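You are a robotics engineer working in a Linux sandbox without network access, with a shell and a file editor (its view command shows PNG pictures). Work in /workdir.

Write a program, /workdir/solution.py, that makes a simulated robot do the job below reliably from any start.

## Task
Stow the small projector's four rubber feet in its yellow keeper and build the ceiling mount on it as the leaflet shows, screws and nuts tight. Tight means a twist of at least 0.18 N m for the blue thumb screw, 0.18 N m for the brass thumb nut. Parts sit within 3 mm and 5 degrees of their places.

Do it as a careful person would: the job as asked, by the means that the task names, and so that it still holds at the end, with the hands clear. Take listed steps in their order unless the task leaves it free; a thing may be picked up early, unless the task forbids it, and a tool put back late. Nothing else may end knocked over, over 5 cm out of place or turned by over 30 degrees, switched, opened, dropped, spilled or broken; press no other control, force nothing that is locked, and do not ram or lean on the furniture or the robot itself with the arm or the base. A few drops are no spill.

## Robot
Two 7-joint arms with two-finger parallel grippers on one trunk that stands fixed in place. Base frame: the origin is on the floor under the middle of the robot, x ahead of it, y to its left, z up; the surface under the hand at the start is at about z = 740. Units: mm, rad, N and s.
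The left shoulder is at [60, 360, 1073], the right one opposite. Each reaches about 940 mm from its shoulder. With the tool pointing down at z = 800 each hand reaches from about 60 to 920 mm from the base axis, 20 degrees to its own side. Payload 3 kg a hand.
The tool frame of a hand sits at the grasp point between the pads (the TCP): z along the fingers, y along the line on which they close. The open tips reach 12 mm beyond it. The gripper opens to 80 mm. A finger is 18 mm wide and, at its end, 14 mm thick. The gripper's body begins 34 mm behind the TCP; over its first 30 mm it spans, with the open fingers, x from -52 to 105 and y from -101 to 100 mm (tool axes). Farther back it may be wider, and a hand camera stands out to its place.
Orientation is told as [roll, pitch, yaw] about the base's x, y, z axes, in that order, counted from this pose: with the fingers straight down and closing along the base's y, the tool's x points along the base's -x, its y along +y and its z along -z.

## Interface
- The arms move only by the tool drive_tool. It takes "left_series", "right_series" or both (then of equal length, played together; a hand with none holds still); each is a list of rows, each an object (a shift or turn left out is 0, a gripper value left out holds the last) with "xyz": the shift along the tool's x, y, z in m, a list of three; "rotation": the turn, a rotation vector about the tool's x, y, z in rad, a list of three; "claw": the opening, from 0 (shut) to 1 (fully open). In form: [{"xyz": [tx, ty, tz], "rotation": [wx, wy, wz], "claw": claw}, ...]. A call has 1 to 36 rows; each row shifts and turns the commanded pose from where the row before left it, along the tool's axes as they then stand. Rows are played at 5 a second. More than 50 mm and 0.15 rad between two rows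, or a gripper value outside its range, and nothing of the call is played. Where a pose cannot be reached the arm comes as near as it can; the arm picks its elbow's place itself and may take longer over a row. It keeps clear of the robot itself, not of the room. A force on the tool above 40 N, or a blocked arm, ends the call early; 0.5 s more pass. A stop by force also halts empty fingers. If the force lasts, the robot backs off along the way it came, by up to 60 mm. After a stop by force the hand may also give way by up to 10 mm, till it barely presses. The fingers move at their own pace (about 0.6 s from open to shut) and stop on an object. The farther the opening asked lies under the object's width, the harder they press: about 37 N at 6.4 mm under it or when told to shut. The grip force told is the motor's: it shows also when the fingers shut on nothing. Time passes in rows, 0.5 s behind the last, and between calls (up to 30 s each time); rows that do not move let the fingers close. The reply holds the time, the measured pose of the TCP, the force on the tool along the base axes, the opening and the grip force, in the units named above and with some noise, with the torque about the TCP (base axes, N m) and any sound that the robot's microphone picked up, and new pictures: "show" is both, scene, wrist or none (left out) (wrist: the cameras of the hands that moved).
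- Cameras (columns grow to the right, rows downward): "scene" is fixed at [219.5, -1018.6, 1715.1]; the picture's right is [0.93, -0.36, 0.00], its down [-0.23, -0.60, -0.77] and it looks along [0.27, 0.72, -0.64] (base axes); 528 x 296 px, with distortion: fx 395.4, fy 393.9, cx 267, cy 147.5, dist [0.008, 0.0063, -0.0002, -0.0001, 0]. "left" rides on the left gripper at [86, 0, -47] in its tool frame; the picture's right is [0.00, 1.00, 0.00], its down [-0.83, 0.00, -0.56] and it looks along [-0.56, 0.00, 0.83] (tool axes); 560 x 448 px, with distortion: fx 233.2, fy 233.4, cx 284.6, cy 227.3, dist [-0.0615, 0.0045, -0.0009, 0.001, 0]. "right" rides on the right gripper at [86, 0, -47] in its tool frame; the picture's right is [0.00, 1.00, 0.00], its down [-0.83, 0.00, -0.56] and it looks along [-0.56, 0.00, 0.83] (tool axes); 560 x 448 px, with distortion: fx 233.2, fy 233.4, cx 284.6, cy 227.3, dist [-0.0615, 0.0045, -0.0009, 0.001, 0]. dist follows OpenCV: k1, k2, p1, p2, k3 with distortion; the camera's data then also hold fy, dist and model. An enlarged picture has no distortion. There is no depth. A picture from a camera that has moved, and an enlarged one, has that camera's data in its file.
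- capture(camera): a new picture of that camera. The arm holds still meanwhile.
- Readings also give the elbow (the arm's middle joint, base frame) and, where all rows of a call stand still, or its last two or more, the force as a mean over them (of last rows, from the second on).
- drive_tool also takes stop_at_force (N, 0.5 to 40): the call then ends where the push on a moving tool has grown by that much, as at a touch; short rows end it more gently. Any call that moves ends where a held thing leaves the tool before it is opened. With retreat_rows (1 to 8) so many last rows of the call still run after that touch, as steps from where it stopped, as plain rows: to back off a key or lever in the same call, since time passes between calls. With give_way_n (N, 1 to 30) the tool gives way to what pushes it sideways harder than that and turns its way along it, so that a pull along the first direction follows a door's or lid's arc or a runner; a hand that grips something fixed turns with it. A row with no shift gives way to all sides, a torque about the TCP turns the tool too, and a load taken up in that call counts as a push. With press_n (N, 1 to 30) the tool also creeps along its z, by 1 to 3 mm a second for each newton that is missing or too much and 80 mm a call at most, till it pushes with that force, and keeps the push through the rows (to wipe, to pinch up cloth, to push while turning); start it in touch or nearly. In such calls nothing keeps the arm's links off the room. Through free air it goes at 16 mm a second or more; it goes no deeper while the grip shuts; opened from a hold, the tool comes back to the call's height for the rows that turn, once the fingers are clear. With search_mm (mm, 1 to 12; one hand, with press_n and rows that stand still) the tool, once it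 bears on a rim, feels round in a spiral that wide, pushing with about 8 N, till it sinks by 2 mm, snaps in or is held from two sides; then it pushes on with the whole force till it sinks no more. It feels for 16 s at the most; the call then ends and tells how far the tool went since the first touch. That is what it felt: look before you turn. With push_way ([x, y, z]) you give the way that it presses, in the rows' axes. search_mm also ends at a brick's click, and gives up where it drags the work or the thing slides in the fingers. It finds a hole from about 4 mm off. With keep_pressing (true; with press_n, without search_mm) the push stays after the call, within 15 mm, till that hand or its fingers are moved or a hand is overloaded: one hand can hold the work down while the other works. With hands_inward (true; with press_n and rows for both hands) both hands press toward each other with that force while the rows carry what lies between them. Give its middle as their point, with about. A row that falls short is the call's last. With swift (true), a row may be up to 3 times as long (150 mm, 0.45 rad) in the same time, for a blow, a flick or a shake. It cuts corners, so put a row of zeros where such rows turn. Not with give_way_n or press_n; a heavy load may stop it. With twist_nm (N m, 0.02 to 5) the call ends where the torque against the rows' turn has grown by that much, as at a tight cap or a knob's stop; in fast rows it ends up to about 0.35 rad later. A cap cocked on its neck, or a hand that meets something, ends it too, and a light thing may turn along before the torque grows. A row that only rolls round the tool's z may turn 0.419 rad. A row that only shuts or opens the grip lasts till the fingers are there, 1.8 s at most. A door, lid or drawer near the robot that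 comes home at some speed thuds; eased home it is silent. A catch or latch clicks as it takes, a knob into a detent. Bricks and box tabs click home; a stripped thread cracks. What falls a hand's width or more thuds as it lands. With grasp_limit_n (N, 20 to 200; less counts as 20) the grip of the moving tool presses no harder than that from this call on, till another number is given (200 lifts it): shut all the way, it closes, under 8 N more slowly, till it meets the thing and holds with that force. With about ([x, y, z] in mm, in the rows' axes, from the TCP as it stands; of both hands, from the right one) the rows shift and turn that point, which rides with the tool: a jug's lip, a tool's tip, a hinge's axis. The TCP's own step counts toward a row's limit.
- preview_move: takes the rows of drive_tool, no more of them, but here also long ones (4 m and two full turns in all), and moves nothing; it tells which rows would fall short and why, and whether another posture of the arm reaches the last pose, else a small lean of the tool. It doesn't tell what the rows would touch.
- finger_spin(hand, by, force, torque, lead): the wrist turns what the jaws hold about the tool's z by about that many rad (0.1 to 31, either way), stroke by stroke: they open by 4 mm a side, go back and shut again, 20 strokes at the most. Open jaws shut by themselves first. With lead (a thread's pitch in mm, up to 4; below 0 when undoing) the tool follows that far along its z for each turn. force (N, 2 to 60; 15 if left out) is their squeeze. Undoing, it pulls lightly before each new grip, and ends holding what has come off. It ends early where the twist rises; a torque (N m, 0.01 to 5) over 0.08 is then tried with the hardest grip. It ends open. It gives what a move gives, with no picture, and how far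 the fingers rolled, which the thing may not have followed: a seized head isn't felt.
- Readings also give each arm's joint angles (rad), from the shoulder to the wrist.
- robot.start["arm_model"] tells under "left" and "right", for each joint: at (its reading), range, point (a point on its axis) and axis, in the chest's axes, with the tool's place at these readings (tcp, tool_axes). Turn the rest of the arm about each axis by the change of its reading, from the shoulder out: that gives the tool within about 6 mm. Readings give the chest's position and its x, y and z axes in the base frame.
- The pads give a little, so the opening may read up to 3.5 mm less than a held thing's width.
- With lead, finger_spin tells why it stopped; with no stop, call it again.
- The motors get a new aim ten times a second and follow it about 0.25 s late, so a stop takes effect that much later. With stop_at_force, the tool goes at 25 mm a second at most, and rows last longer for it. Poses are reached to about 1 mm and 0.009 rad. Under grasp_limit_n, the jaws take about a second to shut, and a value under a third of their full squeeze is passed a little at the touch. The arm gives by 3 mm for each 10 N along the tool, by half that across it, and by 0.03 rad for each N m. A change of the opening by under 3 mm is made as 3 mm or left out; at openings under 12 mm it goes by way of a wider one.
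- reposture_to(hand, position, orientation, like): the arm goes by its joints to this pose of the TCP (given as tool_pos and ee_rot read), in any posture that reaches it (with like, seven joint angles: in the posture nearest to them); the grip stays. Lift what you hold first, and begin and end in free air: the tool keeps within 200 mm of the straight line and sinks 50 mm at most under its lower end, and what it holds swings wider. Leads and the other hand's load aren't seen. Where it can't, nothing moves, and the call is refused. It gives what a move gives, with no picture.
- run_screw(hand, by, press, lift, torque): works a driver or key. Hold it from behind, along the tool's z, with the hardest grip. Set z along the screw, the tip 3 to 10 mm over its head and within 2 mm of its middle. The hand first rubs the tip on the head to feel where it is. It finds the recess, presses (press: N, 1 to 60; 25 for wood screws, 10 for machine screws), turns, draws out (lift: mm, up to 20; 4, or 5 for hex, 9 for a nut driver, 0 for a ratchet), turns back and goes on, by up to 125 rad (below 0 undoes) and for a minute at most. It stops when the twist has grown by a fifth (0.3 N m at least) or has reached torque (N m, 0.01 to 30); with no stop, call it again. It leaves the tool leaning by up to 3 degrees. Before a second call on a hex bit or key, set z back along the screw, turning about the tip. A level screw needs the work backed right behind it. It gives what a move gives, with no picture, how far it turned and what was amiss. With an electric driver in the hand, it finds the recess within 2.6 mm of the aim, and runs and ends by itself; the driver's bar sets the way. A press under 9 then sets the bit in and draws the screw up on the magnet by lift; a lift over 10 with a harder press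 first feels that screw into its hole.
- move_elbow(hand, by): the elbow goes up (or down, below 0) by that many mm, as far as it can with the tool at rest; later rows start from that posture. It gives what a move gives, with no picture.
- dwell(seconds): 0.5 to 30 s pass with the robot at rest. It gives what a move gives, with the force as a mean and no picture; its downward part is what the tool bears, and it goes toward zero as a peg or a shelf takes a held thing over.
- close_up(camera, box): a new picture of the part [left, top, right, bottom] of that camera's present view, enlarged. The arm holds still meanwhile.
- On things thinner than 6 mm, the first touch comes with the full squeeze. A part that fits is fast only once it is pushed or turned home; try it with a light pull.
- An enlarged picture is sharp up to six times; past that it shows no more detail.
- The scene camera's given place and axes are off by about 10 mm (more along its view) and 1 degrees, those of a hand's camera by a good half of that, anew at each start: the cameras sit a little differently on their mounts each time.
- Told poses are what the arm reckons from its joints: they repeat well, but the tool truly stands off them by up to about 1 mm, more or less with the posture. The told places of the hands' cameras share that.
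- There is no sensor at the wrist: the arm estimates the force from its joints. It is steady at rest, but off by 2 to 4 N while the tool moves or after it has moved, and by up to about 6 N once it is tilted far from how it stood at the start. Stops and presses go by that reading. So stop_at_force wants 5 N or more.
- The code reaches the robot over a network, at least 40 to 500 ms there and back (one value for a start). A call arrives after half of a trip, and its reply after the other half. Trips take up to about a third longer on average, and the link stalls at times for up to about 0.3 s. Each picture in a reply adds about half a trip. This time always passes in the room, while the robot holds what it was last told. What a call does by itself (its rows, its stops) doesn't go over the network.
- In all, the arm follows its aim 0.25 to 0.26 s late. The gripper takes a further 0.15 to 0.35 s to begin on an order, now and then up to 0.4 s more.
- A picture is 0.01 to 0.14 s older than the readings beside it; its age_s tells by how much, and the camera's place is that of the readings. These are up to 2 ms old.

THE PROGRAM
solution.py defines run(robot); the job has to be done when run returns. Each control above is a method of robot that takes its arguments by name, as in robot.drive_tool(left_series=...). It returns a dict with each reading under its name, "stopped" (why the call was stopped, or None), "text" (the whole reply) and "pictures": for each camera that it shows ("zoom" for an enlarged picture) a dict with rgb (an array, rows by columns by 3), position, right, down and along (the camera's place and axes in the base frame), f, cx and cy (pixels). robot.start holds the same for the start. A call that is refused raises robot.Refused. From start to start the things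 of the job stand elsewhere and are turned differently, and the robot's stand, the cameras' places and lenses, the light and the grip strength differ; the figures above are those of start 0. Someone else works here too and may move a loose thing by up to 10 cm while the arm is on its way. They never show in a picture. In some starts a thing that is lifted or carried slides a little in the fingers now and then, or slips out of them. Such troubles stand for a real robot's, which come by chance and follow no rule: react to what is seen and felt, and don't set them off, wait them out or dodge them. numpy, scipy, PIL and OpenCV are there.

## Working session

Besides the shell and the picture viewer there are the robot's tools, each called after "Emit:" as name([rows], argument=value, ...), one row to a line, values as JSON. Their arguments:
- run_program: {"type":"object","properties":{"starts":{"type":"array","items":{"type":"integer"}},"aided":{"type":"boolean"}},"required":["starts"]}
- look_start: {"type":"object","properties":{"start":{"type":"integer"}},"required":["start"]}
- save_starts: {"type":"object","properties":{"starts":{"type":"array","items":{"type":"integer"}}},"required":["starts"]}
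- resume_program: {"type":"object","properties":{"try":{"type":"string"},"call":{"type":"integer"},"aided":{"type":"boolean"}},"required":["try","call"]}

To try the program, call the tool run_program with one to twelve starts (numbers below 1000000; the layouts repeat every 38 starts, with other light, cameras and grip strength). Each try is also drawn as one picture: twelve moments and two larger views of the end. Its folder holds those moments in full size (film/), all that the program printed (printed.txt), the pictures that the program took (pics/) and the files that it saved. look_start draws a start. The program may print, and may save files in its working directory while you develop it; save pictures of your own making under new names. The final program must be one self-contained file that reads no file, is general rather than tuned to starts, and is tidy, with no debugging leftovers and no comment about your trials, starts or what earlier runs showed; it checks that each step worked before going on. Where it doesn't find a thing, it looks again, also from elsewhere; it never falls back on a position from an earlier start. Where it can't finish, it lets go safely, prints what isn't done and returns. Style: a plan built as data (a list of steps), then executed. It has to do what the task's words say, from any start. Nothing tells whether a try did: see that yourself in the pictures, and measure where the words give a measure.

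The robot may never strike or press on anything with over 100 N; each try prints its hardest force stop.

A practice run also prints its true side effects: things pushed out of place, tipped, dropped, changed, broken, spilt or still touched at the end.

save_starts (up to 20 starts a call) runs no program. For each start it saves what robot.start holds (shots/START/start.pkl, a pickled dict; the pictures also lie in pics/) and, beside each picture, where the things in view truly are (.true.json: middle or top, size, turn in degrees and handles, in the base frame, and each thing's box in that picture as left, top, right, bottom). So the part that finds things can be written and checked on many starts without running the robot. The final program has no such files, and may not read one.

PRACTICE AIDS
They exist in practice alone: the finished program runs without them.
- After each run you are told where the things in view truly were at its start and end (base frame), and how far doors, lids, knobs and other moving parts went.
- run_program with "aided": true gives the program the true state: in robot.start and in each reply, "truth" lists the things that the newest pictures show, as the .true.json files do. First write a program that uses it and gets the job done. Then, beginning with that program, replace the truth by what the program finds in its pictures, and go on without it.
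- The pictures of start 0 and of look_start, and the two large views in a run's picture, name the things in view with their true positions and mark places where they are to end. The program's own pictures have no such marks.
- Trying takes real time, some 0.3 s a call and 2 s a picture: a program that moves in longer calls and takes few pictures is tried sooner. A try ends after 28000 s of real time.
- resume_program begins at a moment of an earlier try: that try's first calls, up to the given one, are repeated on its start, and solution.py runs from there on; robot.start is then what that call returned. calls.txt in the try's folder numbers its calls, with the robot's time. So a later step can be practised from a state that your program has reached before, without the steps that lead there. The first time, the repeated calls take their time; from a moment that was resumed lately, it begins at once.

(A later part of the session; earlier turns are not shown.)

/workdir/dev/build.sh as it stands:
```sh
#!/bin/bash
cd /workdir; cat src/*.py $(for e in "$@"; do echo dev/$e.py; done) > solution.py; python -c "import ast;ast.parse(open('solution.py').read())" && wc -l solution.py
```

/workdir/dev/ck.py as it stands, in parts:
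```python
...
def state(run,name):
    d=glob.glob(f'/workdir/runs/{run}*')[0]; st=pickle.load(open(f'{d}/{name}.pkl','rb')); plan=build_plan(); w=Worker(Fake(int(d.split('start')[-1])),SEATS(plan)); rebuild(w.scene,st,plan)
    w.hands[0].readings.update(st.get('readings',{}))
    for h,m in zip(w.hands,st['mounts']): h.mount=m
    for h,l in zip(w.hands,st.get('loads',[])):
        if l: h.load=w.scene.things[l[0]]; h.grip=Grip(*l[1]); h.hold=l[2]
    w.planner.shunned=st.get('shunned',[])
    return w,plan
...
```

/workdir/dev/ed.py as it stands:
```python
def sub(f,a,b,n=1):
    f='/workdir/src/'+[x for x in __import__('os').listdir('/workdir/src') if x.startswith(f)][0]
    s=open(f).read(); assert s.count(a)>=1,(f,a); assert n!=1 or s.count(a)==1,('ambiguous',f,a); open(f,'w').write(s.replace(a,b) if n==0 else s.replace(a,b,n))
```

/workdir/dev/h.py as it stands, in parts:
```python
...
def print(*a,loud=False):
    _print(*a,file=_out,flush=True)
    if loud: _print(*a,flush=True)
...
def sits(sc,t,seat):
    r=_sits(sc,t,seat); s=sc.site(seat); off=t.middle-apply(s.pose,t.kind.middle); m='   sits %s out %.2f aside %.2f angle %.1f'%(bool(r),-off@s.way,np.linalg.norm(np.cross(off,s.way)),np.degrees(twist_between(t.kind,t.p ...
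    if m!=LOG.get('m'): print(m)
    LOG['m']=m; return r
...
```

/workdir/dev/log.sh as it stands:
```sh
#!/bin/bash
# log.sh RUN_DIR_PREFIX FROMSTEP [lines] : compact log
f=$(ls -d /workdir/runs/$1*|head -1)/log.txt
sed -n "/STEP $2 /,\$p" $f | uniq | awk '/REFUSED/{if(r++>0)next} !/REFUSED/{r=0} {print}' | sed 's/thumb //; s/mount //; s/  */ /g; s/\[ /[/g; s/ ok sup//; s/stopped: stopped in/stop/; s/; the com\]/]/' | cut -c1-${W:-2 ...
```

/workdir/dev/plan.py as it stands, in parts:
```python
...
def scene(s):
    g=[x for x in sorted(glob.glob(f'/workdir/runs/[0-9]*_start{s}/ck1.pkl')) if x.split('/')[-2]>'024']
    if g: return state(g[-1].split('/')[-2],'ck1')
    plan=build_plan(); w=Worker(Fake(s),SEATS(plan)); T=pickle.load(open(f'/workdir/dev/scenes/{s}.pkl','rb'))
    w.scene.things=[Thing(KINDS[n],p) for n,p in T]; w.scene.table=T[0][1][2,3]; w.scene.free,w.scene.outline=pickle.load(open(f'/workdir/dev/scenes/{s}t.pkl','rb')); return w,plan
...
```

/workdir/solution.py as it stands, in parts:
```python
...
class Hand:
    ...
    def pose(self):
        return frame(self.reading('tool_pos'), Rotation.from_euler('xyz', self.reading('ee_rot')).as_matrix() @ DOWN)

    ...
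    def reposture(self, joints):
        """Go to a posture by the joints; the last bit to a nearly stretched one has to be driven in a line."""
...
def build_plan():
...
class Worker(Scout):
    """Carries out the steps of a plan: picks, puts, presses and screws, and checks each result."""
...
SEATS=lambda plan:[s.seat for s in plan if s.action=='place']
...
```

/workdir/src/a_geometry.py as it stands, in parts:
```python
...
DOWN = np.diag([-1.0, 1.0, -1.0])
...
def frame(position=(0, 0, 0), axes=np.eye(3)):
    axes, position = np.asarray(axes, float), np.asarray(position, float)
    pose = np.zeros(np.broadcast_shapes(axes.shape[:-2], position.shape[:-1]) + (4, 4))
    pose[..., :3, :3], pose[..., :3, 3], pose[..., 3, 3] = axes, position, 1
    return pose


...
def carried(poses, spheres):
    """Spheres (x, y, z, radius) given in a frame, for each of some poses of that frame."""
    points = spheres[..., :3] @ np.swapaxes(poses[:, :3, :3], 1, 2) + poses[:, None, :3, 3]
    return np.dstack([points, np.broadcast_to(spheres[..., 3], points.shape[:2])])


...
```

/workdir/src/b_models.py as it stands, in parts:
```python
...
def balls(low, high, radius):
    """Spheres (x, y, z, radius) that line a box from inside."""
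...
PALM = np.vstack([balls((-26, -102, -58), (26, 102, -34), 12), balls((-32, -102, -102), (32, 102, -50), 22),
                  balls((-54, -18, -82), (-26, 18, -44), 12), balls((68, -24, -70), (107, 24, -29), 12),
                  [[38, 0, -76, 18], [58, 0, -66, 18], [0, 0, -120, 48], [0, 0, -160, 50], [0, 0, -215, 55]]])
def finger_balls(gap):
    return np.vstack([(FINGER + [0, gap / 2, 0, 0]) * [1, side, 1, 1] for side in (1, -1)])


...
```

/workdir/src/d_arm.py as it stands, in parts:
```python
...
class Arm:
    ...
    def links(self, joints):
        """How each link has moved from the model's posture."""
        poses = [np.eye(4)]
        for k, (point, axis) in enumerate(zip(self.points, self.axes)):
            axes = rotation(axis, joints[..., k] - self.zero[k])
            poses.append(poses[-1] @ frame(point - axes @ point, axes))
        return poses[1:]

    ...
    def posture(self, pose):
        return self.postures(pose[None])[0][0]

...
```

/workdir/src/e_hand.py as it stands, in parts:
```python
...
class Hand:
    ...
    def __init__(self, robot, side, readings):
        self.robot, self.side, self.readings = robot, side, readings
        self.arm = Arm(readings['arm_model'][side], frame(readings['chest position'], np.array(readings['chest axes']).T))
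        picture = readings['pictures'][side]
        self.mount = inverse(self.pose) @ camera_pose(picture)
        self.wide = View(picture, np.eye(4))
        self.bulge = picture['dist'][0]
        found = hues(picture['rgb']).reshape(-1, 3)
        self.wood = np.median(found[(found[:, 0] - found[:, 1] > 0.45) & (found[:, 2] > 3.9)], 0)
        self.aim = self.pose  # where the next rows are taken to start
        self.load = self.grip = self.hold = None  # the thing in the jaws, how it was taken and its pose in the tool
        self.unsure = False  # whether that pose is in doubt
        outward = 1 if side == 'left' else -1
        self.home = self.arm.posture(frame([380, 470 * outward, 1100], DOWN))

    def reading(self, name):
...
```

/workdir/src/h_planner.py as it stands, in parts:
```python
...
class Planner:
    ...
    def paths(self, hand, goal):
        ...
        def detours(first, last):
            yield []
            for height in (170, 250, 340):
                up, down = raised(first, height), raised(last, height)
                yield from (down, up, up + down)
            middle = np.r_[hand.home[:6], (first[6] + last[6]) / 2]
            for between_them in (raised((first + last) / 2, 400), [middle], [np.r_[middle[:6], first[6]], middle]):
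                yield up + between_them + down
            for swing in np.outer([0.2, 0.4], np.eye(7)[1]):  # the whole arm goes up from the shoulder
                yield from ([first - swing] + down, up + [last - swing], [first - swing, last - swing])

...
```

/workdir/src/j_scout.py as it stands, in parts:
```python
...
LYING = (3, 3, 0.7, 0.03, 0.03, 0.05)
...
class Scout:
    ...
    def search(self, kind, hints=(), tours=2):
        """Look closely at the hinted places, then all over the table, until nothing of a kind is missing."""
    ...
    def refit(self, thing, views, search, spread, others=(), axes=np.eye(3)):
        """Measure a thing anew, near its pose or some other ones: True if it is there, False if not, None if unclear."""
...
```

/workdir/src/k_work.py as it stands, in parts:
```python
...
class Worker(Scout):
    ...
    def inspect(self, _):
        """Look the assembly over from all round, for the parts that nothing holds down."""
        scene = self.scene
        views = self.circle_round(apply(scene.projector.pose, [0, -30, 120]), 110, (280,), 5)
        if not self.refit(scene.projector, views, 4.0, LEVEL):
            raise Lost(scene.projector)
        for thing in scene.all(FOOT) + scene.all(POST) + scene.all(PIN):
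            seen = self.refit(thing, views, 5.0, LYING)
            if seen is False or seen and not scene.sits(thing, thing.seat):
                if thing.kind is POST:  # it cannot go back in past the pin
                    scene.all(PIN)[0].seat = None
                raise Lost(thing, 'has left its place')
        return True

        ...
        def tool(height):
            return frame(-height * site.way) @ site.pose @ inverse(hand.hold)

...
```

```bash
cd /workdir && cat > dev/t.py <<'EOF'
exec(open('/workdir/dev/plan.py').read())
import re,collections
w,plan=state('045_start38','sb2'); H={h.side:h for h in w.hands}
C=collections.OrderedDict()
for f in sorted(glob.glob('/workdir/runs/04[0-5]_*/log.txt')):
    for l in open(f):
        m=re.search(r'REFUSED after \d+ (.*) (left|right) \[(.*)\] -> \[(.*)\]',l)
        if m: C.setdefault((f.split('/')[-2],m[2],m[3],m[4]),m[1])
def body(h,J): 
    return np.hstack([carried(h.arm.tool(J),np.vstack([PALM,finger_balls(40)])),h.arm.balls(J)])
seen=collections.Counter()
for (run,side,a,b),why in C.items():
    h=H[side]; o=[x for x in w.hands if x is not h][0]
    a,b=np.array(a.split(),float),np.array(b.split(),float)
    J=np.linspace(a,b,12); A=body(h,J); B=body(o,o.home[None])[0]
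    d=(np.linalg.norm(A[:,:,None,:3]-B[:,:3],axis=-1)-A[:,:,None,3]-B[:,3]).min((1,2))
    T=h.arm.tool(J)[:,:3,3]
    seen[run]+=1
    if seen[run]<=5: print(run,side[0],T[0].round(),T[-1].round(),'other: start %d min %d end %d'%(d[0],d.min(),d[-1]),'sink %d'%(T[[0,-1],2].min()-T[:,2].min()),'' if 'no way' in why else why[30:90])
print(seen)
EOF
python dev/t.py
```

```text
040_start13 r [418. 257. 782.] [ 422.  258. 1082.] other: start 123 min -40 end -40 sink 0 
041_start23 r [731.  26. 990.] [370. 364. 994.] other: start 356 min -28 end -28 sink 0 
041_start23 r [731.  26. 990.] [371. 361. 906.] other: start 356 min -20 end -20 sink 0 
041_start23 r [731.  26. 990.] [ 370.  347. 1079.] other: start 356 min -51 end -51 sink 0 
041_start23 r [ 727.   33. 1083.] [ 370.  347. 1079.] other: start 339 min -51 end -51 sink 0 
041_start23 r [ 727.   33. 1083.] [371. 361. 906.] other: start 339 min -20 end -20 sink 0 
043_start33 l [ 525. -339.  799.] [ 524. -337.  986.] other: start 125 min -9 end -9 sink 0 
043_start34 r [ 572. -310.  909.] [ 694. -303.  941.] other: start 588 min 554 end 554 sink 0 
043_start36 l [350. 482. 787.] [350. 481. 911.] other: start 590 min 578 end 650 sink 0 
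044_start12 l [702. -72. 999.] [ 421. -195. 1084.] other: start 263 min -27 end -27 sink 0 
044_start15 l [912. 247. 992.] [651. -72. 921.] other: start 622 min 277 end 277 sink 0 
044_start15 l [912. 247. 992.] [649. -69. 879.] other: start 622 min 283 end 283 sink 0 
044_start15 l [912. 247. 992.] [652. -74. 929.] other: start 622 min 277 end 277 sink 0 
044_start15 l [912. 247. 992.] [654. -77. 968.] other: start 622 min 274 end 274 sink 1 
044_start15 l [ 909.  240. 1073.] [ 663.  -60. 1011.] other: start 602 min 279 end 279 sink 0 
044_start16 r [486. 184. 937.] [316. 263. 991.] other: start 143 min 22 end 34 sink 31 
044_start16 r [389. 231. 939.] [316. 263. 991.] other: start 34 min 19 end 34 sink 0 
044_start16 r [392. 228. 990.] [316. 263. 991.] other: start 39 min 19 end 34 sink 19 
044_start16 r [392. 228. 990.] [ 316.  266. 1078.] other: start 39 min -26 end -18 sink 0 
044_start16 r [ 386.  232. 1082.] [316. 263. 991.] other: start 5 min -15 end 34 sink 0 
044_start22 r [ 461. -214.  792.] [580. -75. 988.] other: start 451 min 446 end 486 sink 0 
045_start16 r [483. 181. 930.] [316. 263. 991.] other: start 142 min 22 end 34 sink 28 
045_start16 r [391. 230. 938.] [316. 263. 991.] other: start 35 min 19 end 34 sink 0 
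045_start16 r [386. 232. 991.] [316. 263. 991.] other: start 35 min 18 end 34 sink 16 
045_start16 r [386. 232. 991.] [ 310.  268. 1078.] other: start 35 min -25 end -14 sink 0 
045_start16 r [ 389.  231. 1083.] [316. 263. 991.] other: start 3 min -15 end 34 sink 0 
045_start38 l [ 525. -340.  801.] [ 520. -341. 1078.] other: start 124 min -16 end -9 sink 0 
045_start38 l [ 525. -340.  801.] [ 537. -381. 1135.] other: start 124 min -15 end -15 sink 0 
045_start39 r [ 814. -119.  939.] [ 561.  112. 1079.] other: start 536 min 94 end 94 sink 0 
045_start39 r [ 814. -119.  939.] [564. 109. 899.] other: start 536 min 147 end 147 sink 7 
045_start39 r [ 814. -119.  939.] [565. 107. 987.] other: start 536 min 132 end 132 sink 2 
045_start39 r [ 814. -116.  991.] [564. 109. 899.] other: start 532 min 147 end 147 sink 0 
045_start39 r [ 814. -116.  991.] [565. 107. 987.] other: start 532 min 132 end 132 sink 21 
045_start42 r [ 871. -246.  985.] [777. -60. 969.] other: start 619 min 402 end 402 sink 6 
045_start42 r [ 871. -246.  985.] [776. -59. 969.] other: start 619 min 402 end 402 sink 5 
045_start42 r [ 871. -246.  985.] [ 772.  -51. 1018.] other: start 619 min 396 end 396 sink 0 
045_start42 r [ 872. -247. 1085.] [ 782.  -58. 1063.] other: start 606 min 392 end 392 sink 2 
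045_start42 r [ 872. -247. 1085.] [ 789.  -70. 1011.] other: start 606 min 408 end 408 sink 0 
045_start49 l [376. 166. 783.] [377. 167. 908.] other: start 517 min 427 end 427 sink 0 
045_start49 l [420. 363. 786.] [596. 184. 990.] other: start 630 min 566 end 566 sink 0 
Counter({'044_start16': 43, '045_start16': 24, '045_start39': 11, '044_start15': 8, '041_start23': 7, '045_start42': 7, '045_start38': 2, '045_start49': 2, '040_start13': 1, '043_start33': 1, '043_start34': 1, '043_start36': 1, '044_start12': 1, '044_start22': 1})
```

View /workdir/runs/045_start38/film.png

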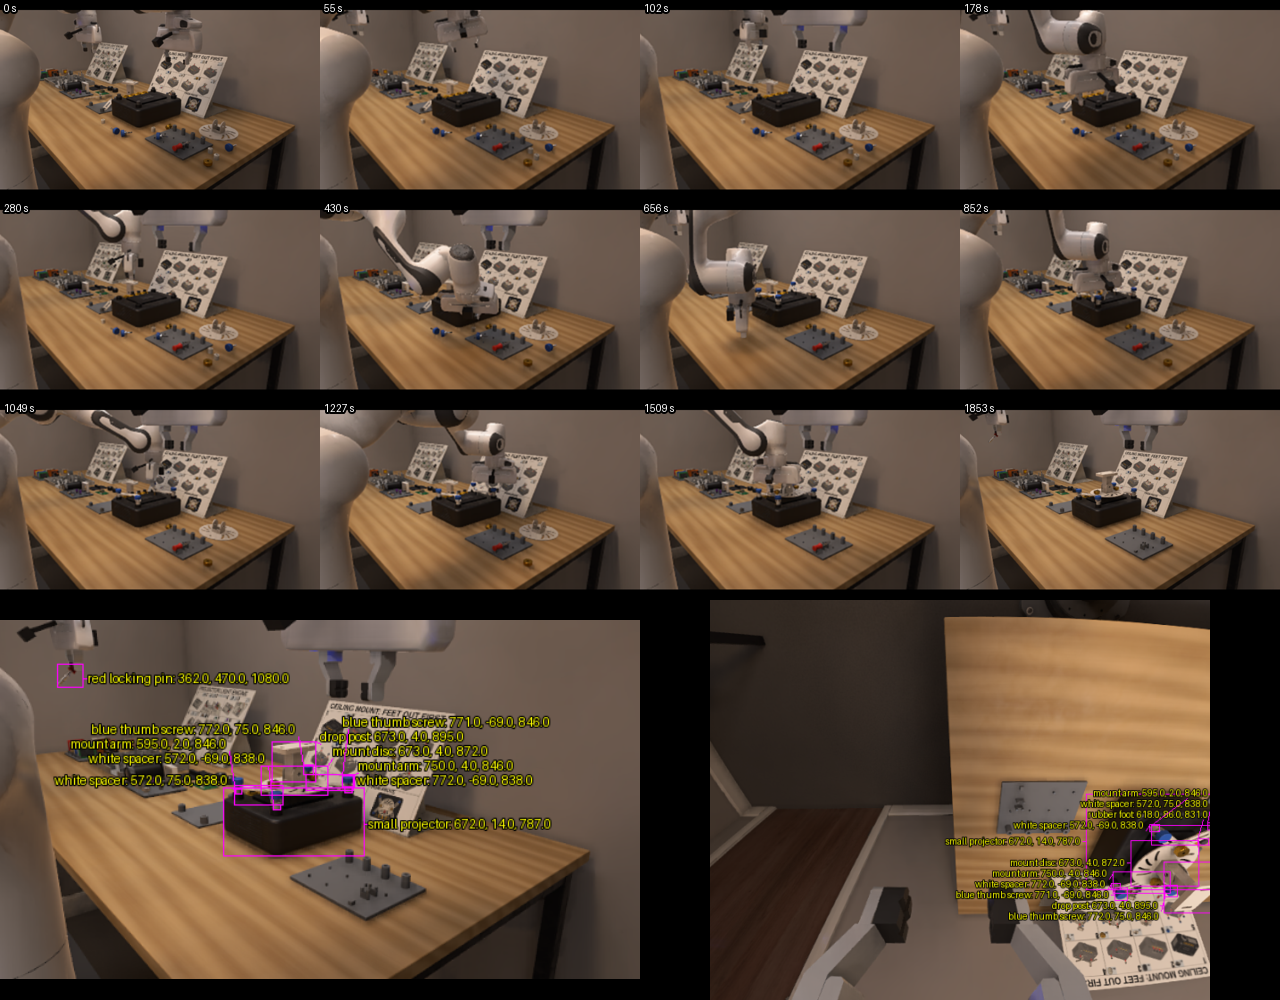

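```bash
cd /workdir && grep -h " inspect [rdl]" runs/0[34]*/log.txt | python -c "
import sys,re,numpy as np
R={}
for l in sys.stdin:
    m=re.search(r'inspect (.*?) (ok|FAIL|UNCLEAR) sup (\S+) n (\d+) d \[(.*)\] rot (\S+)',l)
    if m: R.setdefault(m[1],[]).append((np.linalg.norm(np.array(m[5].split(),float)),float(m[6]),m[2],m[3]))
for k,v in R.items():
    v.sort(); print(k,len(v),[ (round(a,1),b,c,d) for a,b,c,d in v[-5:]], [x for x in v if x[2]!='ok'])
"; W=200 bash dev/log.sh 045_start39 26 14; W=200 bash dev/log.sh 045_start69 25 14;  W=200 bash dev/log.sh 045_start59 32 40
```

```text
rubber foot 153 [(np.float64(2.4), 1.2, 'ok', '0.76'), (np.float64(2.4), 0.3, 'ok', '0.74/0.73'), (np.float64(2.7), 0.9, 'ok', '0.46/0.73'), (np.float64(2.9), 0.5, 'ok', '0.55/0.75'), (np.float64(3.0), 1.3, 'ok', '0.64/0.67')] []
drop post 37 [(np.float64(0.9), 0.1, 'ok', '0.90'), (np.float64(1.0), 0.1, 'ok', '0.84'), (np.float64(1.0), 0.4, 'ok', '0.88'), (np.float64(1.0), 0.5, 'ok', '0.86'), (np.float64(1.2), 0.2, 'ok', '0.91')] []
locking pin 37 [(np.float64(0.8), 2.0, 'ok', '0.73'), (np.float64(0.8), 1.9, 'ok', '0.73'), (np.float64(0.8), 2.5, 'ok', '0.76'), (np.float64(0.9), 1.0, 'ok', '0.72'), (np.float64(0.9), 1.9, 'ok', '0.76')] []
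STEP 26 tighten screw 2 in its socket
 fit#149 measure_projector projector 0.57/0.58 n 406 d [-0.28 -0.76 -0.26] rot 0.1
 fit#150 measure_site spacer UNCLEAR sup 0.93 n 9 d [-0.47 -0.43 -0. ] rot 0.0
 fit#151 measure_seated screw 0.70 n 116 d [0.15 -0.51 -1.35] rot 1.1
 sits True out 1.85 aside 0.53 angle 1.1
 strokes 19 23/18 *5/11 1/18 23/12 *6/6 -3/18 1/24 15/6 10/26 2/12 7/-3 12/23 1/16 -2/15 9/26 13/8 10/13 3/22 5/8 [2.5 -6.8 -1.1]
 SETBACK sb3 call 766: the screw could not be turned @ tighten>screw_down>roll
 fit#152 locate_projector projector 0.20/0.63 n 1002 d [-7.38 26.74 -0.46] rot 8.1
 projector moved by 48.8
 fit#153 measure_projector projector 0.37/0.58 n 445 d [-0.82 1.62 1.12] rot 0.1
 fit#154 measure_site spacer 0.25/0.82 n 19 d [0.89 -1.44 0.07] rot 0.0
 fit#155 measure_seated screw 0.75 n 116 d [-0.71 0.17 -2.26] rot 0.3
 sits True out 0.94 aside 0.73 angle 0.3
 strokes 10 -8/0 *-9/-2 *-9/-11 *-5/-4 *21/-3 *23/5 *28/-2 *22/-6 *15/-14 *6/-8 [0.1 0.2 -0.7]
STEP 25 tighten screw 1 in its socket
 fit#131 measure_projector projector 0.68 n 459 d [-0.08 -0.49 0.57] rot 0.4
 fit#132 measure_site spacer 0.76 n 16 d [-0.01 0.38 0.02] rot 0.0
 fit#133 measure_seated screw 0.82 n 117 d [-0.24 -0.16 0.1 ] rot 0.4
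 sits True out 3.30 aside 0.29 angle 0.4
 strokes 22 2/1 12/11 15/5 *4/9 -2/8 -1/5 6/8 4/9 -4/-1 6/-7 -5/20 5/13 9/10 10/10 -1/3 -6/19 5/5 -1/8 11/0 25/-4 *32/15 *43/3 [-0.8 0.4 -0.3]
 SETBACK sb1 call 646: the screw could not be turned @ tighten>screw_down>roll
 fit#134 locate_projector projector 0.30/0.75 n 1015 d [-5.63 -5.33 -0.36] rot 3.8
 projector moved by 16.4
 fit#135 measure_projector projector 0.55/0.56 n 393 d [0.19 -0.46 0.17] rot 0.1
 fit#136 measure_site spacer 0.73/0.87 n 15 d [0.25 -0.28 -0.01] rot 0.0
 fit#137 measure_seated screw 0.78 n 114 d [0.5 0.28 -1.81] rot 0.6
 sits True out 1.39 aside 0.57 angle 0.6
 strokes 4 *31/0 *28/1 *34/6 *32/5 [-0.6 -0.6 0.3]
STEP 32 tighten nut 1 on its stud
 fit#182 measure_projector projector 0.68 n 446 d [-0.08 0.19 0.26] rot 0.1
 fit#183 measure_site arm 0.88 n 79 d [-0.04 0.05 0.04] rot 0.1
 fit#184 measure_seated nut 0.68 n 165 d [0.08 -0.1 0.66] rot 1.1
 sits True out 6.66 aside 0.12 angle 1.1
 strokes 46 1/5 -2/-3 -6/-1 -2/-4 -2/-10 9/4 *-2/0 0/3 1/11 0/-7 0/1 6/10 -14/6 4/6 3/2 10/-1 *0/2 -11/2 3/0 5/2 6/2 -12/-4 2/0 0/6 -16/-13 11/0 *0/7 -3/-4 7/11 -11/0 *9/-3 *5/5 *8/-11 *10/-1 *18/6 *1
 SETBACK sb2 call 1218: the nut does not get tight @ tighten>screw_down
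 fit#185 measure_projector projector 0.59 n 487 d [-0.61 -0.44 -0.09] rot 0.1
 fit#186 measure_site arm 0.91 n 97 d [-0. 0.06 0.02] rot 0.0
 fit#187 measure_seated nut 0.22/0.69 n 165 d [-0.61 0. -4.75] rot 1.0
 sits True out 1.25 aside 0.61 angle 1.0
 strokes 1 *16/-39 [0.8 -0.6 -0.5]
 SETBACK sb3 call 1237: the nut could not be turned @ tighten>screw_down>roll
 fit#188 locate_projector projector 0.22/0.78 n 945 d [16.82 2.12 -0.01] rot 3.0
 projector moved by 22.8
 fit#189 measure_projector projector 0.65 n 485 d [-0.05 0.17 0.05] rot 0.0
 fit#190 measure_site arm 0.89 n 46 d [0.01 -0.12 -0. ] rot 0.0
 fit#191 measure_seated nut 0.25/0.68 n 165 d [0.07 0.7 -4.63] rot 1.5
 sits True out 1.37 aside 0.71 angle 1.5
 strokes 15 *24/8 *24/5 *20/16 *24/14 *22/14 *26/6 *23/5 *21/7 *19/10 *18/5 *19/9 *15/6 *17/1 *20/15 *20/9 [1.4 -1.6 0.3]
 SETBACK sb4 call 1382: the nut does not get tight @ tighten>screw_down
 fit#192 measure_projector projector 0.44 n 470 d [0.46 1.31 0.1 ] rot 0.3
 fit#193 measure_site arm 0.72 n 36 d [-0.05 -0.07 -0.01] rot 0.1
 fit#194 measure_seated nut 0.30/0.71 n 165 d [-0.02 0.7 -4.09] rot 1.1
 sits True out 1.91 aside 0.70 angle 1.1
 strokes 3 *25/6 *16/6 *22/12 [0.7 -0.1 -0.4]
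 fit#195 measure_projector projector 0.46 n 469 d [0.25 0.12 -0.24] rot 0.1
 fit#196 measure_site arm 0.75 n 42 d [0.25 0.06 -0.01] rot 0.1
 fit#197 measure_seated nut 0.71 n 165 d [-0.06 0.04 1.2 ] rot 1.1
 sits True out 1.20 aside 0.07 angle 1.1
== checkpoint step 33 call 1420 t 1704.1 cpu 72
STEP 33 tighten nut 2 on its stud
 fit#198 measure_projector projector 0.17/0.73 n 406 d [2.22 0.68 0.46] rot 1.3
 fit#199 measure_site arm 0.88 n 72 d [0.17 -0.04 0.04] rot 0.1
 fit#200 measure_seated nut 0.71 n 165 d [-0.41 -0.03 0.76] rot 0.7
 sits True out 6.76 aside 0.41 angle 0.7
 strokes 46 15/17 20/18 1/23 22/7 0/7 16/11 14/6 15/-1 12/12 14/3 15/9 16/22 7/12 23/12 *13/17 14/14 9/3 8/8 5/21 10/9 14/14 -5/12 7/4 18/25 11/16 15/18 14/19 17/5 18/5 12/3 *23/20 *21/18 *22/12 *19/0
 SETBACK sb5 call 1624: the nut does not get tight @ tighten>screw_down
 fit#201 measure_projector projector 0.54 n 499 d [-0.43 -0.94 -0.21] rot 0.4
 fit#202 measure_site arm 0.81 n 39 d [-0.35 -0.18 0. ] rot 0.0
```

```bash
cd /workdir && ls runs/045_start39 | head -80 | tr '\n' ' '; sed -n '752,770p' runs/045_start39/calls.txt | cut -c1-220; echo; sed -n '636,650p' runs/045_start69/calls.txt | cut -c1-220; grep -l "could not be turned" runs/0[34]*/log.txt; grep -h -B1 -A2 "could not be turned" runs/0[34]*/log.txt | grep -v "^--" | awk '/strokes/{n=NF; printf "strokes %s ...",$2; for(i=n-8;i<=n;i++) printf " %s",$i; print ""; next} {print}' | cut -c1-160 | tail -60
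```

```text
calls.txt ck1.pkl ck10.pkl ck11.pkl ck12.pkl ck13.pkl ck14.pkl ck15.pkl ck16.pkl ck17.pkl ck18.pkl ck19.pkl ck2.pkl ck20.pkl ck21.pkl ck22.pkl ck23.pkl ck24.pkl ck25.pkl ck26.pkl ck27.pkl ck28.pkl ck29.pkl ck3.pkl ck30.pkl ck31.pkl ck32.pkl ck33.pkl ck34.pkl ck35.pkl ck36.pkl ck4.pkl ck5.pkl ck6.pkl ck7.pkl ck8.pkl ck9.pkl film film.png finds fits log.txt pics printed.txt sb1.pkl sb10.pkl sb11.pkl sb12.pkl sb13.pkl sb14.pkl sb15.pkl sb2.pkl sb3.pkl sb4.pkl sb5.pkl sb6.pkl sb7.pkl sb8.pkl sb9.pkl solution.py 752 933.4 s drive_tool
753 935.8 s drive_tool
754 937.8 s drive_tool
755 940.0 s drive_tool
756 942.1 s drive_tool
757 944.7 s drive_tool
758 946.7 s drive_tool
759 948.9 s drive_tool
760 950.8 s drive_tool
761 952.8 s drive_tool
762 955.0 s drive_tool
763 957.0 s drive_tool
764 959.7 s drive_tool
765 961.3 s drive_tool
766 962.9 s drive_tool
767 965.4 s reposture_to
768 968.8 s reposture_to
769 969.9 s dwell
770 969.9 s close_up

636 819.8 s drive_tool
637 822.0 s drive_tool
638 823.9 s drive_tool
639 824.7 s drive_tool
640 825.7 s drive_tool
641 826.6 s drive_tool
642 828.3 s drive_tool
643 829.1 s drive_tool
644 830.5 s drive_tool
645 832.2 s drive_tool
646 833.9 s drive_tool
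647 836.8 s reposture_to
648 839.7 s reposture_to
649 840.8 s dwell
650 841.0 s close_up
runs/035_start6/log.txt
runs/043_start33/log.txt
runs/043_start35/log.txt
runs/044_start16/log.txt
runs/045_start39/log.txt
runs/045_start59/log.txt
runs/045_start69/log.txt
strokes 21 ... -1/-10 2/-10 -11/-14 -2/-7 11/-5 *38/-4 [0. 0.3 0.4]
 SETBACK sb2 call 741: the thumb screw could not be turned @ tighten>screw_down>roll
  fit#157 locate_projector projector ok sup 0.42/0.69 n 1024 d [ 4.21  4.73 -0.58] rot 3.6
   projector moved by 14.4
   sits True out -0.15 aside 0.48 angle 2.2
DONE t 1895 cpu 104 | pull | 10:spacer was not between jaws as planned | pull | 25:thumb screw could not be turned (4 events)
strokes 21 ... 1/-12 3/0 0/2 6/-1 *25/6 [ 0.9 0.5 -0.5]
 SETBACK sb3 call 865: the thumb screw could not be turned @ tighten>screw_down>roll
  fit#153 locate_projector projector ok sup 0.35/0.75 n 992 d [ 8.76  5.74 -0.57] rot 0.6
   projector moved by 11.8
   sits True out 0.31 aside 0.67 angle 2.2
DONE t 2423 cpu 108 | 8:left arm was stopped: stopped (left hand): held thing left t | pull | pull | 14:spacer is not seen where it should be | 26:thumb screw c
strokes 1 ...awk: cmd. line:1: (FILENAME=- FNR=13) fatal: attempt to access field -1
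```

```bash
cd /workdir && W=220 bash dev/log.sh 045_start62 35 30; W=220 bash dev/log.sh 045_start59 35 16; W=220 bash dev/log.sh 045_start69 34 30; W=220 bash dev/log.sh 045_start16 34 30
```

```text
STEP 35 place the locking pin through the post
 sits False out -36.72 aside 319.75 angle 177.0
 transfer locking pin left [547. -132. 763.] -> [587. 167. 878.] final lean [45, 44] w 16.0 cpu 70
 fit#215 sight locking pin 0.69 n 268 d [0.53 -0.14 0.88] rot 0.7
 gap 16.4 grip 33.6
 fit#216 measure_hold locking pin 0.61/0.68 n 303 d [-0.59 0.81 -2.75] rot 5.4
 SETBACK sb2 call 1338: the left arm was stopped: it fell short @ place>travel>follow_path>reposture
 transfer locking pin left [625. 165. 893.] -> [587. 167. 878.] final lean [46, 45] w 16.0 cpu 70
 SETBACK sb3 call 1342: the left arm was stopped: it fell short @ place>travel>follow_path>reposture
 transfer locking pin left [625. 169. 889.] -> [587. 167. 878.] final lean [45, 45] w 16.0 cpu 70
 fit#217 measure_projector projector 0.76 n 414 d [-0.3 -0.03 -0.23] rot 0.0
 fit#218 measure_site disc 0.73 n 163 d [-0.01 0.06 0.03] rot 0.1
 fit#219 measure_site disc 0.98 n 16 d [-0.46 -0.13 0.02] rot 0.0
 fit#220 measure_hold locking pin 0.58 n 324 d [0.32 -0.05 -0.1 ] rot 0.3
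 lowered touch [0.56 -0.2 0.31] [-0.8 0.7 0.6]
 fit#221 measure_projector projector 0.58 n 388 d [0.23 0.08 0.78] rot 0.2
 fit#222 measure_site disc 0.75 n 150 d [0.59 0.18 -0.04] rot 0.0
 fit#223 measure_site disc UNCLEAR sup 0.00 n 0 d [0. 0. 0.] rot 0.0
 fit#224 measure_seated locking pin 0.53/0.66 n 188 d [0.57 -0.63 0.14] rot 1.9
 sits True out 0.56 aside 0.65 angle 1.9
 fit#225 measure_seated locking pin UNCLEAR sup 0.49 n 189 d [0.02 -0.52 -0.26] rot 0.0
== checkpoint step 36 call 1358 t 1922.6 cpu 72
STEP 36 inspect 
 fit#226 inspect projector 0.71 n 1021 d [-0.08 0.01 -0.62] rot 0.5
 fit#227 inspect rubber foot 0.69/0.70 n 244 d [0.03 0.35 -0.03] rot 0.8
 sits True out -0.03 aside 0.35 angle 0.8
 fit#228 inspect rubber foot 0.75 n 235 d [0.14 0.69 0.25] rot 0.7
 sits True out 0.25 aside 0.70 angle 0.7
 fit#229 inspect rubber foot 0.69 n 218 d [0.19 0.62 0.08] rot 0.0
 sits True out 0.08 aside 0.65 angle 0.0
STEP 35 place the locking pin through the post
 sits False out -214.65 aside 330.15 angle 161.6
 transfer locking pin left [550. -237. 763.] -> [666. 127. 878.] final lean [28, 29] w 16.0 cpu 76
 fit#218 sight locking pin 0.68 n 247 d [0.77 -0.23 0.56] rot 1.5
 gap 15.9 grip 25.2
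 fit#219 measure_hold locking pin 0.77 n 308 d [0.19 0. 0.37] rot 0.5
 SETBACK sb6 call 1696: no clear way in @ place>outlook
 transfer locking pin left [551. -237. 794.] -> [357. 206. 748.] STOP lean [30, 23] w 16.0 cpu 77
 fit#220 measure_hold locking pin 0.58/0.64 n 307 d [0.19 0.27 0.04] rot 1.0
 lowered NO TOUCH [0.48 0.25 -0.34] [0.9 0.7 3.1]
 fit#221 sight locking pin 0.27/0.62 n 335 d [3.82 3.84 -0.43] rot 3.9
 sits False out -261.21 aside 222.43 angle 48.1
 transfer locking pin left [354. 214. 746.] -> [666. 127. 878.] final lean [26, 29] w 16.0 cpu 77
 fit#222 sight locking pin 0.60 n 314 d [-0.72 0.17 1.07] rot 2.5
 gap 15.5 grip 25.2
 fit#223 measure_hold locking pin 0.64 n 305 d [0.09 0.07 1.02] rot 0.5
STEP 34 place the drop post in the clevis
 sits False out -110.55 aside 212.10 angle 35.8
 transfer drop post left [758. 174. 784.] -> [692. -28. 850.] final lean [5, 29] w 50.0 cpu 68
 fit#198 sight drop post FAIL sup 0.14/0.28 n 287 d [-6.65 -1.91 -0.37] rot 3.1
 SETBACK sb2 call 1253: the drop post is not seen where it should be @ place>pick>sight
 fit#199 look_about arm tray 0.73 n 1250 d [-0.17 -0.09 -0.21] rot 0.0
 fit#200 look_about post stand 0.63/0.67 n 1403 d [0.07 3.94 0.03] rot 2.3
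 find#12 drop post x1 4v 3s 0.72(751,164,768 69°)
 sits False out -125.79 aside 200.95 angle 69.3
 transfer drop post left [752. 164. 768.] -> [410. -11. 753.] STOP lean [35, 36] w 50.0 cpu 72
 fit#201 sight drop post 0.76 n 293 d [0.02 -0.07 -0.04] rot 0.4
 gap 50.0 grip 34.7
 fit#202 measure_hold drop post 0.88 n 247 d [0.48 0.33 0.18] rot 0.4
 fit#203 measure_hold drop post 0.92 n 247 d [-0.21 -0.06 0. ] rot 0.1
 lowered NO TOUCH [0.53 -0.31 0.21] [-2.5 1.4 1.3]
 fit#204 sight drop post 0.88 n 293 d [-0.37 -0.19 -0.13] rot 0.1
 sits False out -125.34 aside 287.23 angle 69.0
 transfer drop post right [410. 30. 769.] -> [692. -28. 850.] final lean [38, 30] w 50.0 cpu 72
 fit#205 sight drop post 0.87 n 287 d [1.08 -0.25 0.38] rot 0.3
 gap 50.0 grip 35.3
 fit#206 measure_hold drop post 0.93 n 141 d [-0.24 0.27 0.48] rot 0.6
 fit#207 measure_projector projector 0.69 n 845 d [1.05 -0.62 0.19] rot 0.0
 fit#208 measure_site disc 0.74 n 421 d [0.04 0.18 0.05] rot 0.0
 fit#209 measure_site disc 0.71 n 420 d [-0.02 -0.19 -0.01] rot 0.1
 fit#210 measure_hold drop post 0.80 n 141 d [0.07 -0.03 0.06] rot 0.1
 lowered NO TOUCH [0.37 -0.46 1.34] [-2.3 -0.4 4.6]
 fit#211 measure_projector projector 0.74 n 447 d [0.08 0.22 0.34] rot 0.1
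 fit#212 measure_site disc 0.78 n 229 d [-0.07 0.04 0.01] rot 0.1
 fit#213 measure_site disc 0.77 n 234 d [-0. -0.18 0.11] rot 0.0
 fit#214 measure_seated drop post 0.89 n 262 d [0.49 -0.53 0.43] rot 0.3
STEP 34 place the drop post in the clevis
 sits False out -120.01 aside 400.72 angle 105.3
 transfer drop post left [827. 252. 775.] -> [362. 536. 759.] STOP lean [38, 38] w 41.5 SPARE cpu 74
 fit#197 sight drop post 0.70 n 397 d [-0.68 -0.27 0.24] rot 0.6
 gap 42.1 grip 36.9
 fit#198 measure_hold drop post 0.89 n 266 d [-0.36 0.62 0.32] rot 0.2
 fit#199 measure_hold drop post 0.82 n 322 d [0.14 -0.38 -1.28] rot 2.1
 lowered touch [-0.2 0.51 0.22] [1.2 -0.4 2.3]
 fit#200 sight drop post FAIL sup 0.10/0.12 n 394 d [-3.76 0.92 0.13] rot 0.6
 SETBACK sb4 call 1417: the drop post is not seen where it should be @ place>put_down>sight
 fit#201 look_about arm tray 0.78 n 906 d [0.13 -1.13 0.77] rot 0.0
 find#13 drop post x1 4v 3s 0.80(368,489,760 82°)
 sits False out -134.31 aside 398.33 angle 84.9
 transfer drop post left [369. 490. 760.] -> [456. 101. 851.] final lean [7, 89] w 29.6 cpu 78
 fit#202 sight drop post 0.88 n 335 d [-0.12 0.39 0.43] rot 0.3
 gap 29.7 grip 37.4
 fit#203 measure_hold drop post 0.92 n 313 d [-0.18 -0.07 0.01] rot 0.4
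 fit#204 measure_projector projector 0.64/0.66 n 116 d [-0.67 -0.35 -0.2 ] rot 0.0
 fit#205 measure_site disc UNCLEAR sup 0.00 n 0 d [0. 0. 0.] rot 0.0
 fit#206 measure_site disc 0.68 n 102 d [-0.05 -0.03 -0.03] rot 0.0
 fit#207 measure_hold drop post 0.97 n 313 d [0.06 -0.03 0.02] rot 0.1
 lowered touch [0.21 -0.11 0.87] [-3. 2.2 0.7]
 fit#208 measure_projector projector 0.76 n 383 d [0.12 -0.36 0.61] rot 0.0
 fit#209 measure_site disc 0.86 n 173 d [0.07 -0.05 0.06] rot 0.0
 fit#210 measure_site disc 0.80 n 200 d [0.01 0.03 0.02] rot 0.0
 fit#211 measure_seated drop post 0.95 n 268 d [-0.05 0.08 -0.02] rot 0.3
 sits True out -0.02 aside 0.09 angle 0.3
 fit#212 measure_seated drop post 0.93 n 268 d [0.01 -0.15 0. ] rot 0.1
== checkpoint step 35 call 1458 t 1845.7 cpu 80
STEP 35 place the locking pin through the post
```

```bash
cd /workdir && cat > /tmp/e.py <<'EOF'
exec(open('/workdir/dev/ed.py').read())
sub('e', """        self.home = self.arm.posture(frame([380, 470 * outward, 1100], DOWN))
""", """        self.ready = self.arm.posture(frame([380, 470 * outward, 1100], DOWN))
        self.home = self.arm.posture(frame([190, 700 * outward, 1100], DOWN))  # out of the other hand's reach
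""")
sub('h', "middle = np.r_[hand.home[:6], (first[6] + last[6]) / 2]", "middle = np.r_[hand.ready[:6], (first[6] + last[6]) / 2]")
sub('k', """            seen = self.refit(thing, views, 5.0, LYING)
            if seen is False or seen and not scene.sits(thing, thing.seat):
""", """            before = thing.middle
            if self.refit(thing, views, 5.0, LYING) is False or np.linalg.norm(thing.middle - before) > 4.5:
""")
EOF
python /tmp/e.py; bash dev/build.sh h; cat >> dev/t.py <<'EOF'
for h in w.hands: print(h.side,h.ready,h.home,h.arm.links(h.home)[3]@np.r_[h.arm.elbow,1])
EOF
python dev/t.py | cut -c1-120| awk 'NR%2'; ls runs/045_start69/film; python -c "
import cv2,glob,numpy as np
F=sorted(glob.glob('/workdir/runs/045_start69/film/*'))[:12]; print(cv2.imread(F[0]).shape)
I=[cv2.imread(f) for f in F]; h,w=I[0].shape[:2]
I=[cv2.resize(i[int(h*.15):int(h*.7),int(w*.2):int(w*.7)],(400,250)) for i in I]
cv2.imwrite('/workdir/m1.png',np.vstack([np.hstack(I[k:k+3]) for k in range(0,12,3)]))"
```

```text
2720 solution.py
040_start13 r [418. 257. 782.] [ 422.  258. 1082.] other: start 303 min 165 end 165 sink 0 
041_start23 r [731.  26. 990.] [371. 361. 906.] other: start 512 min 218 end 218 sink 0 
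041_start23 r [ 727.   33. 1083.] [ 370.  347. 1079.] other: start 501 min 145 end 145 sink 0 
043_start33 l [ 525. -339.  799.] [ 524. -337.  986.] other: start 318 min 235 end 235 sink 0 
043_start36 l [350. 482. 787.] [350. 481. 911.] other: start 545 min 529 end 607 sink 0 
044_start15 l [912. 247. 992.] [651. -72. 921.] other: start 653 min 479 end 479 sink 0 
044_start15 l [912. 247. 992.] [652. -74. 929.] other: start 653 min 478 end 478 sink 0 
044_start15 l [ 909.  240. 1073.] [ 663.  -60. 1011.] other: start 630 min 465 end 465 sink 0 
044_start16 r [389. 231. 939.] [316. 263. 991.] other: start 229 min 133 end 133 sink 0 
044_start16 r [392. 228. 990.] [ 316.  266. 1078.] other: start 212 min 80 end 80 sink 0 
044_start22 r [ 461. -214.  792.] [580. -75. 988.] other: start 490 min 490 end 570 sink 0 
045_start16 r [391. 230. 938.] [316. 263. 991.] other: start 231 min 133 end 133 sink 0 
045_start16 r [386. 232. 991.] [ 310.  268. 1078.] other: start 205 min 75 end 75 sink 0 
045_start38 l [ 525. -340.  801.] [ 520. -341. 1078.] other: start 320 min 203 end 203 sink 0 
045_start39 r [ 814. -119.  939.] [ 561.  112. 1079.] other: start 577 min 327 end 327 sink 0 
045_start39 r [ 814. -119.  939.] [565. 107. 987.] other: start 577 min 359 end 359 sink 2 
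045_start39 r [ 814. -116.  991.] [565. 107. 987.] other: start 571 min 359 end 359 sink 21 
045_start42 r [ 871. -246.  985.] [776. -59. 969.] other: start 648 min 514 end 514 sink 5 
045_start42 r [ 872. -247. 1085.] [ 782.  -58. 1063.] other: start 634 min 505 end 505 sink 2 
045_start49 l [376. 166. 783.] [377. 167. 908.] other: start 539 min 378 end 378 sink 0 
Counter({'044_start16': 43, '045_start16': 24, '045_start39': 11, '044_start15': 8, '041_start23': 7, '045_start42': 7, 
right [-0.21 -0.69 -0.1   2.63 -0.07  1.2  -0.27] [-0.75 -0.65 -0.4   2.56 -0.26  1.2  -0.98] [ -58.16 -294.28 1370.27  
00_0s.png
01_48s.png
02_97s.png
03_195s.png
04_307s.png
05_471s.png
06_648s.png
07_844s.png
08_1039s.png
09_1280s.png
10_1573s.png
11_1869s.png
(400, 640, 3)
```

View /workdir/m1.png

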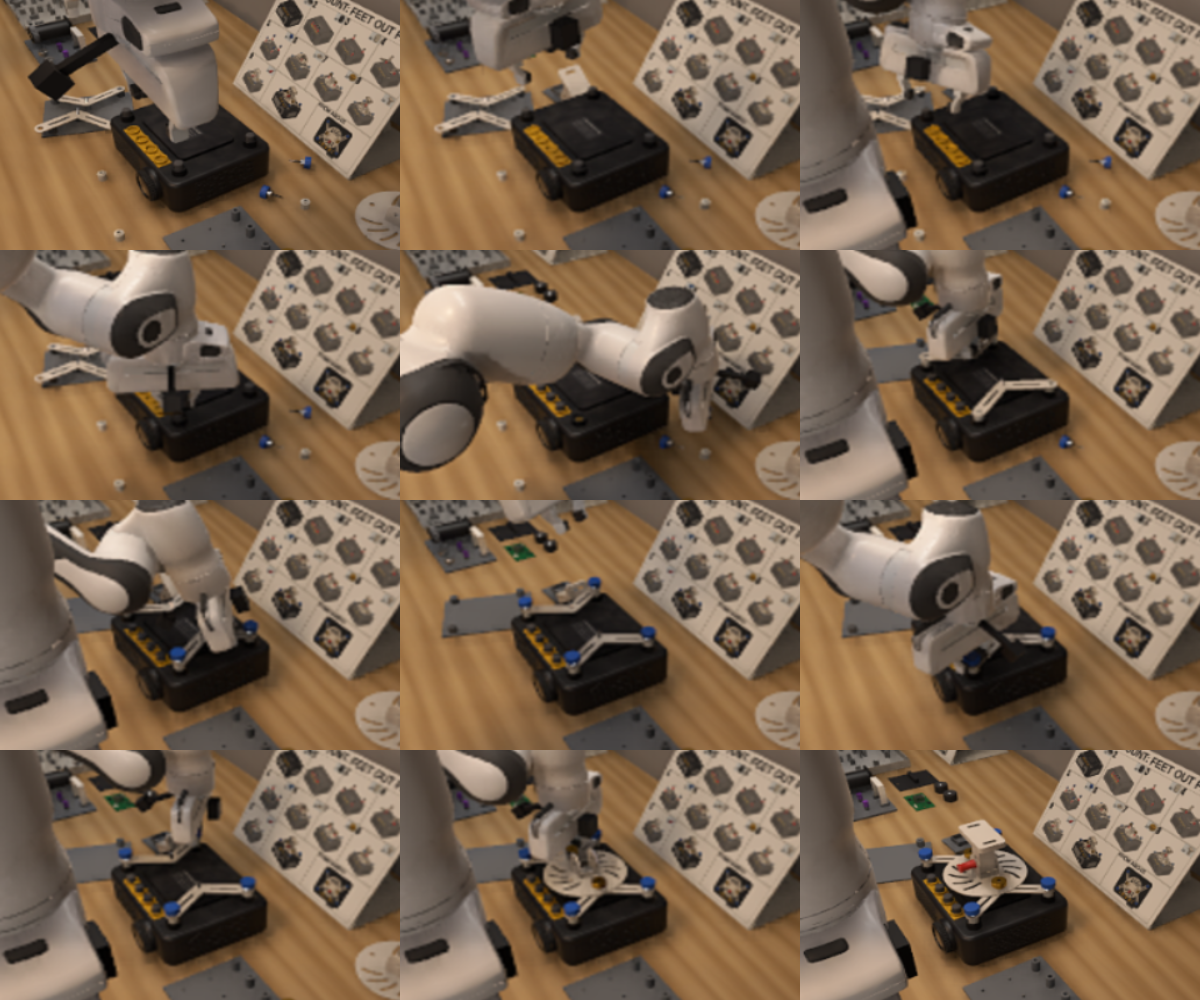

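```bash
cd /workdir && cat > /tmp/e.py <<'EOF'
exec(open('/workdir/dev/ed.py').read())
sub('e', "frame([190, 700 * outward, 1100], DOWN)", "frame([220, 760 * outward, 1100], DOWN)")
EOF
python /tmp/e.py; bash dev/build.sh h; python dev/t.py | tail -2;  cat dev/build.sh; cat > dev/x7.py <<'EOF'
def run(robot):
    plan=build_plan(); w=Worker(robot,SEATS(plan)); L,R=w.hands
    def go(h,j,t):
        try: h.reposture(np.array(j)); print(t,'ok',h.pose[:3,3],loud=True)
        except Setback as e: print(t,'REFUSED',loud=True)
    for name in('ready','home'):
        go(L,L.ready,'L'); go(R,getattr(R,name),'R '+name)
        go(L,[1.26,0.79,-0.29,1.1,-0.55,0.87,-1.71],' L across')
        go(L,getattr(L,name),'L '+name); go(R,R.ready,'R')
        go(R,[1.94,0.69,-0.86,1.57,0.15,1.15,1.65],' R across'); go(R,R.ready,'R')
    go(R,R.home,'R home')
    for c in('left','right'): cv2.imwrite('v_%s.png'%c,robot.capture(camera=c)['pictures'][c]['rgb'][...,::-1])
EOF
bash dev/build.sh h x7; tail -12 solution.py | head -3
```

```text
2720 solution.py
left [-0.21 -0.69 -0.1   2.63 -0.07  1.2  -0.27] [-0.7  -0.42 -0.45  2.39 -0.2   1.15 -1.03] [  -9.8   348.39 1391.79    1.  ]
right [-0.21 -0.69 -0.1   2.63 -0.07  1.2  -0.27] [-0.69 -0.42 -0.45  2.39 -0.2   1.15 -1.03] [  -9.94 -348.36 1391.78    1.  ]
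#!/bin/bash
cd /workdir; cat src/*.py $(for e in "$@"; do echo dev/$e.py; done) > solution.py; python -c "import ast;ast.parse(open('solution.py').read())" && wc -l solution.py
2732 solution.py
def run(robot):
    plan=build_plan(); w=Worker(robot,SEATS(plan)); L,R=w.hands
    def go(h,j,t):
```

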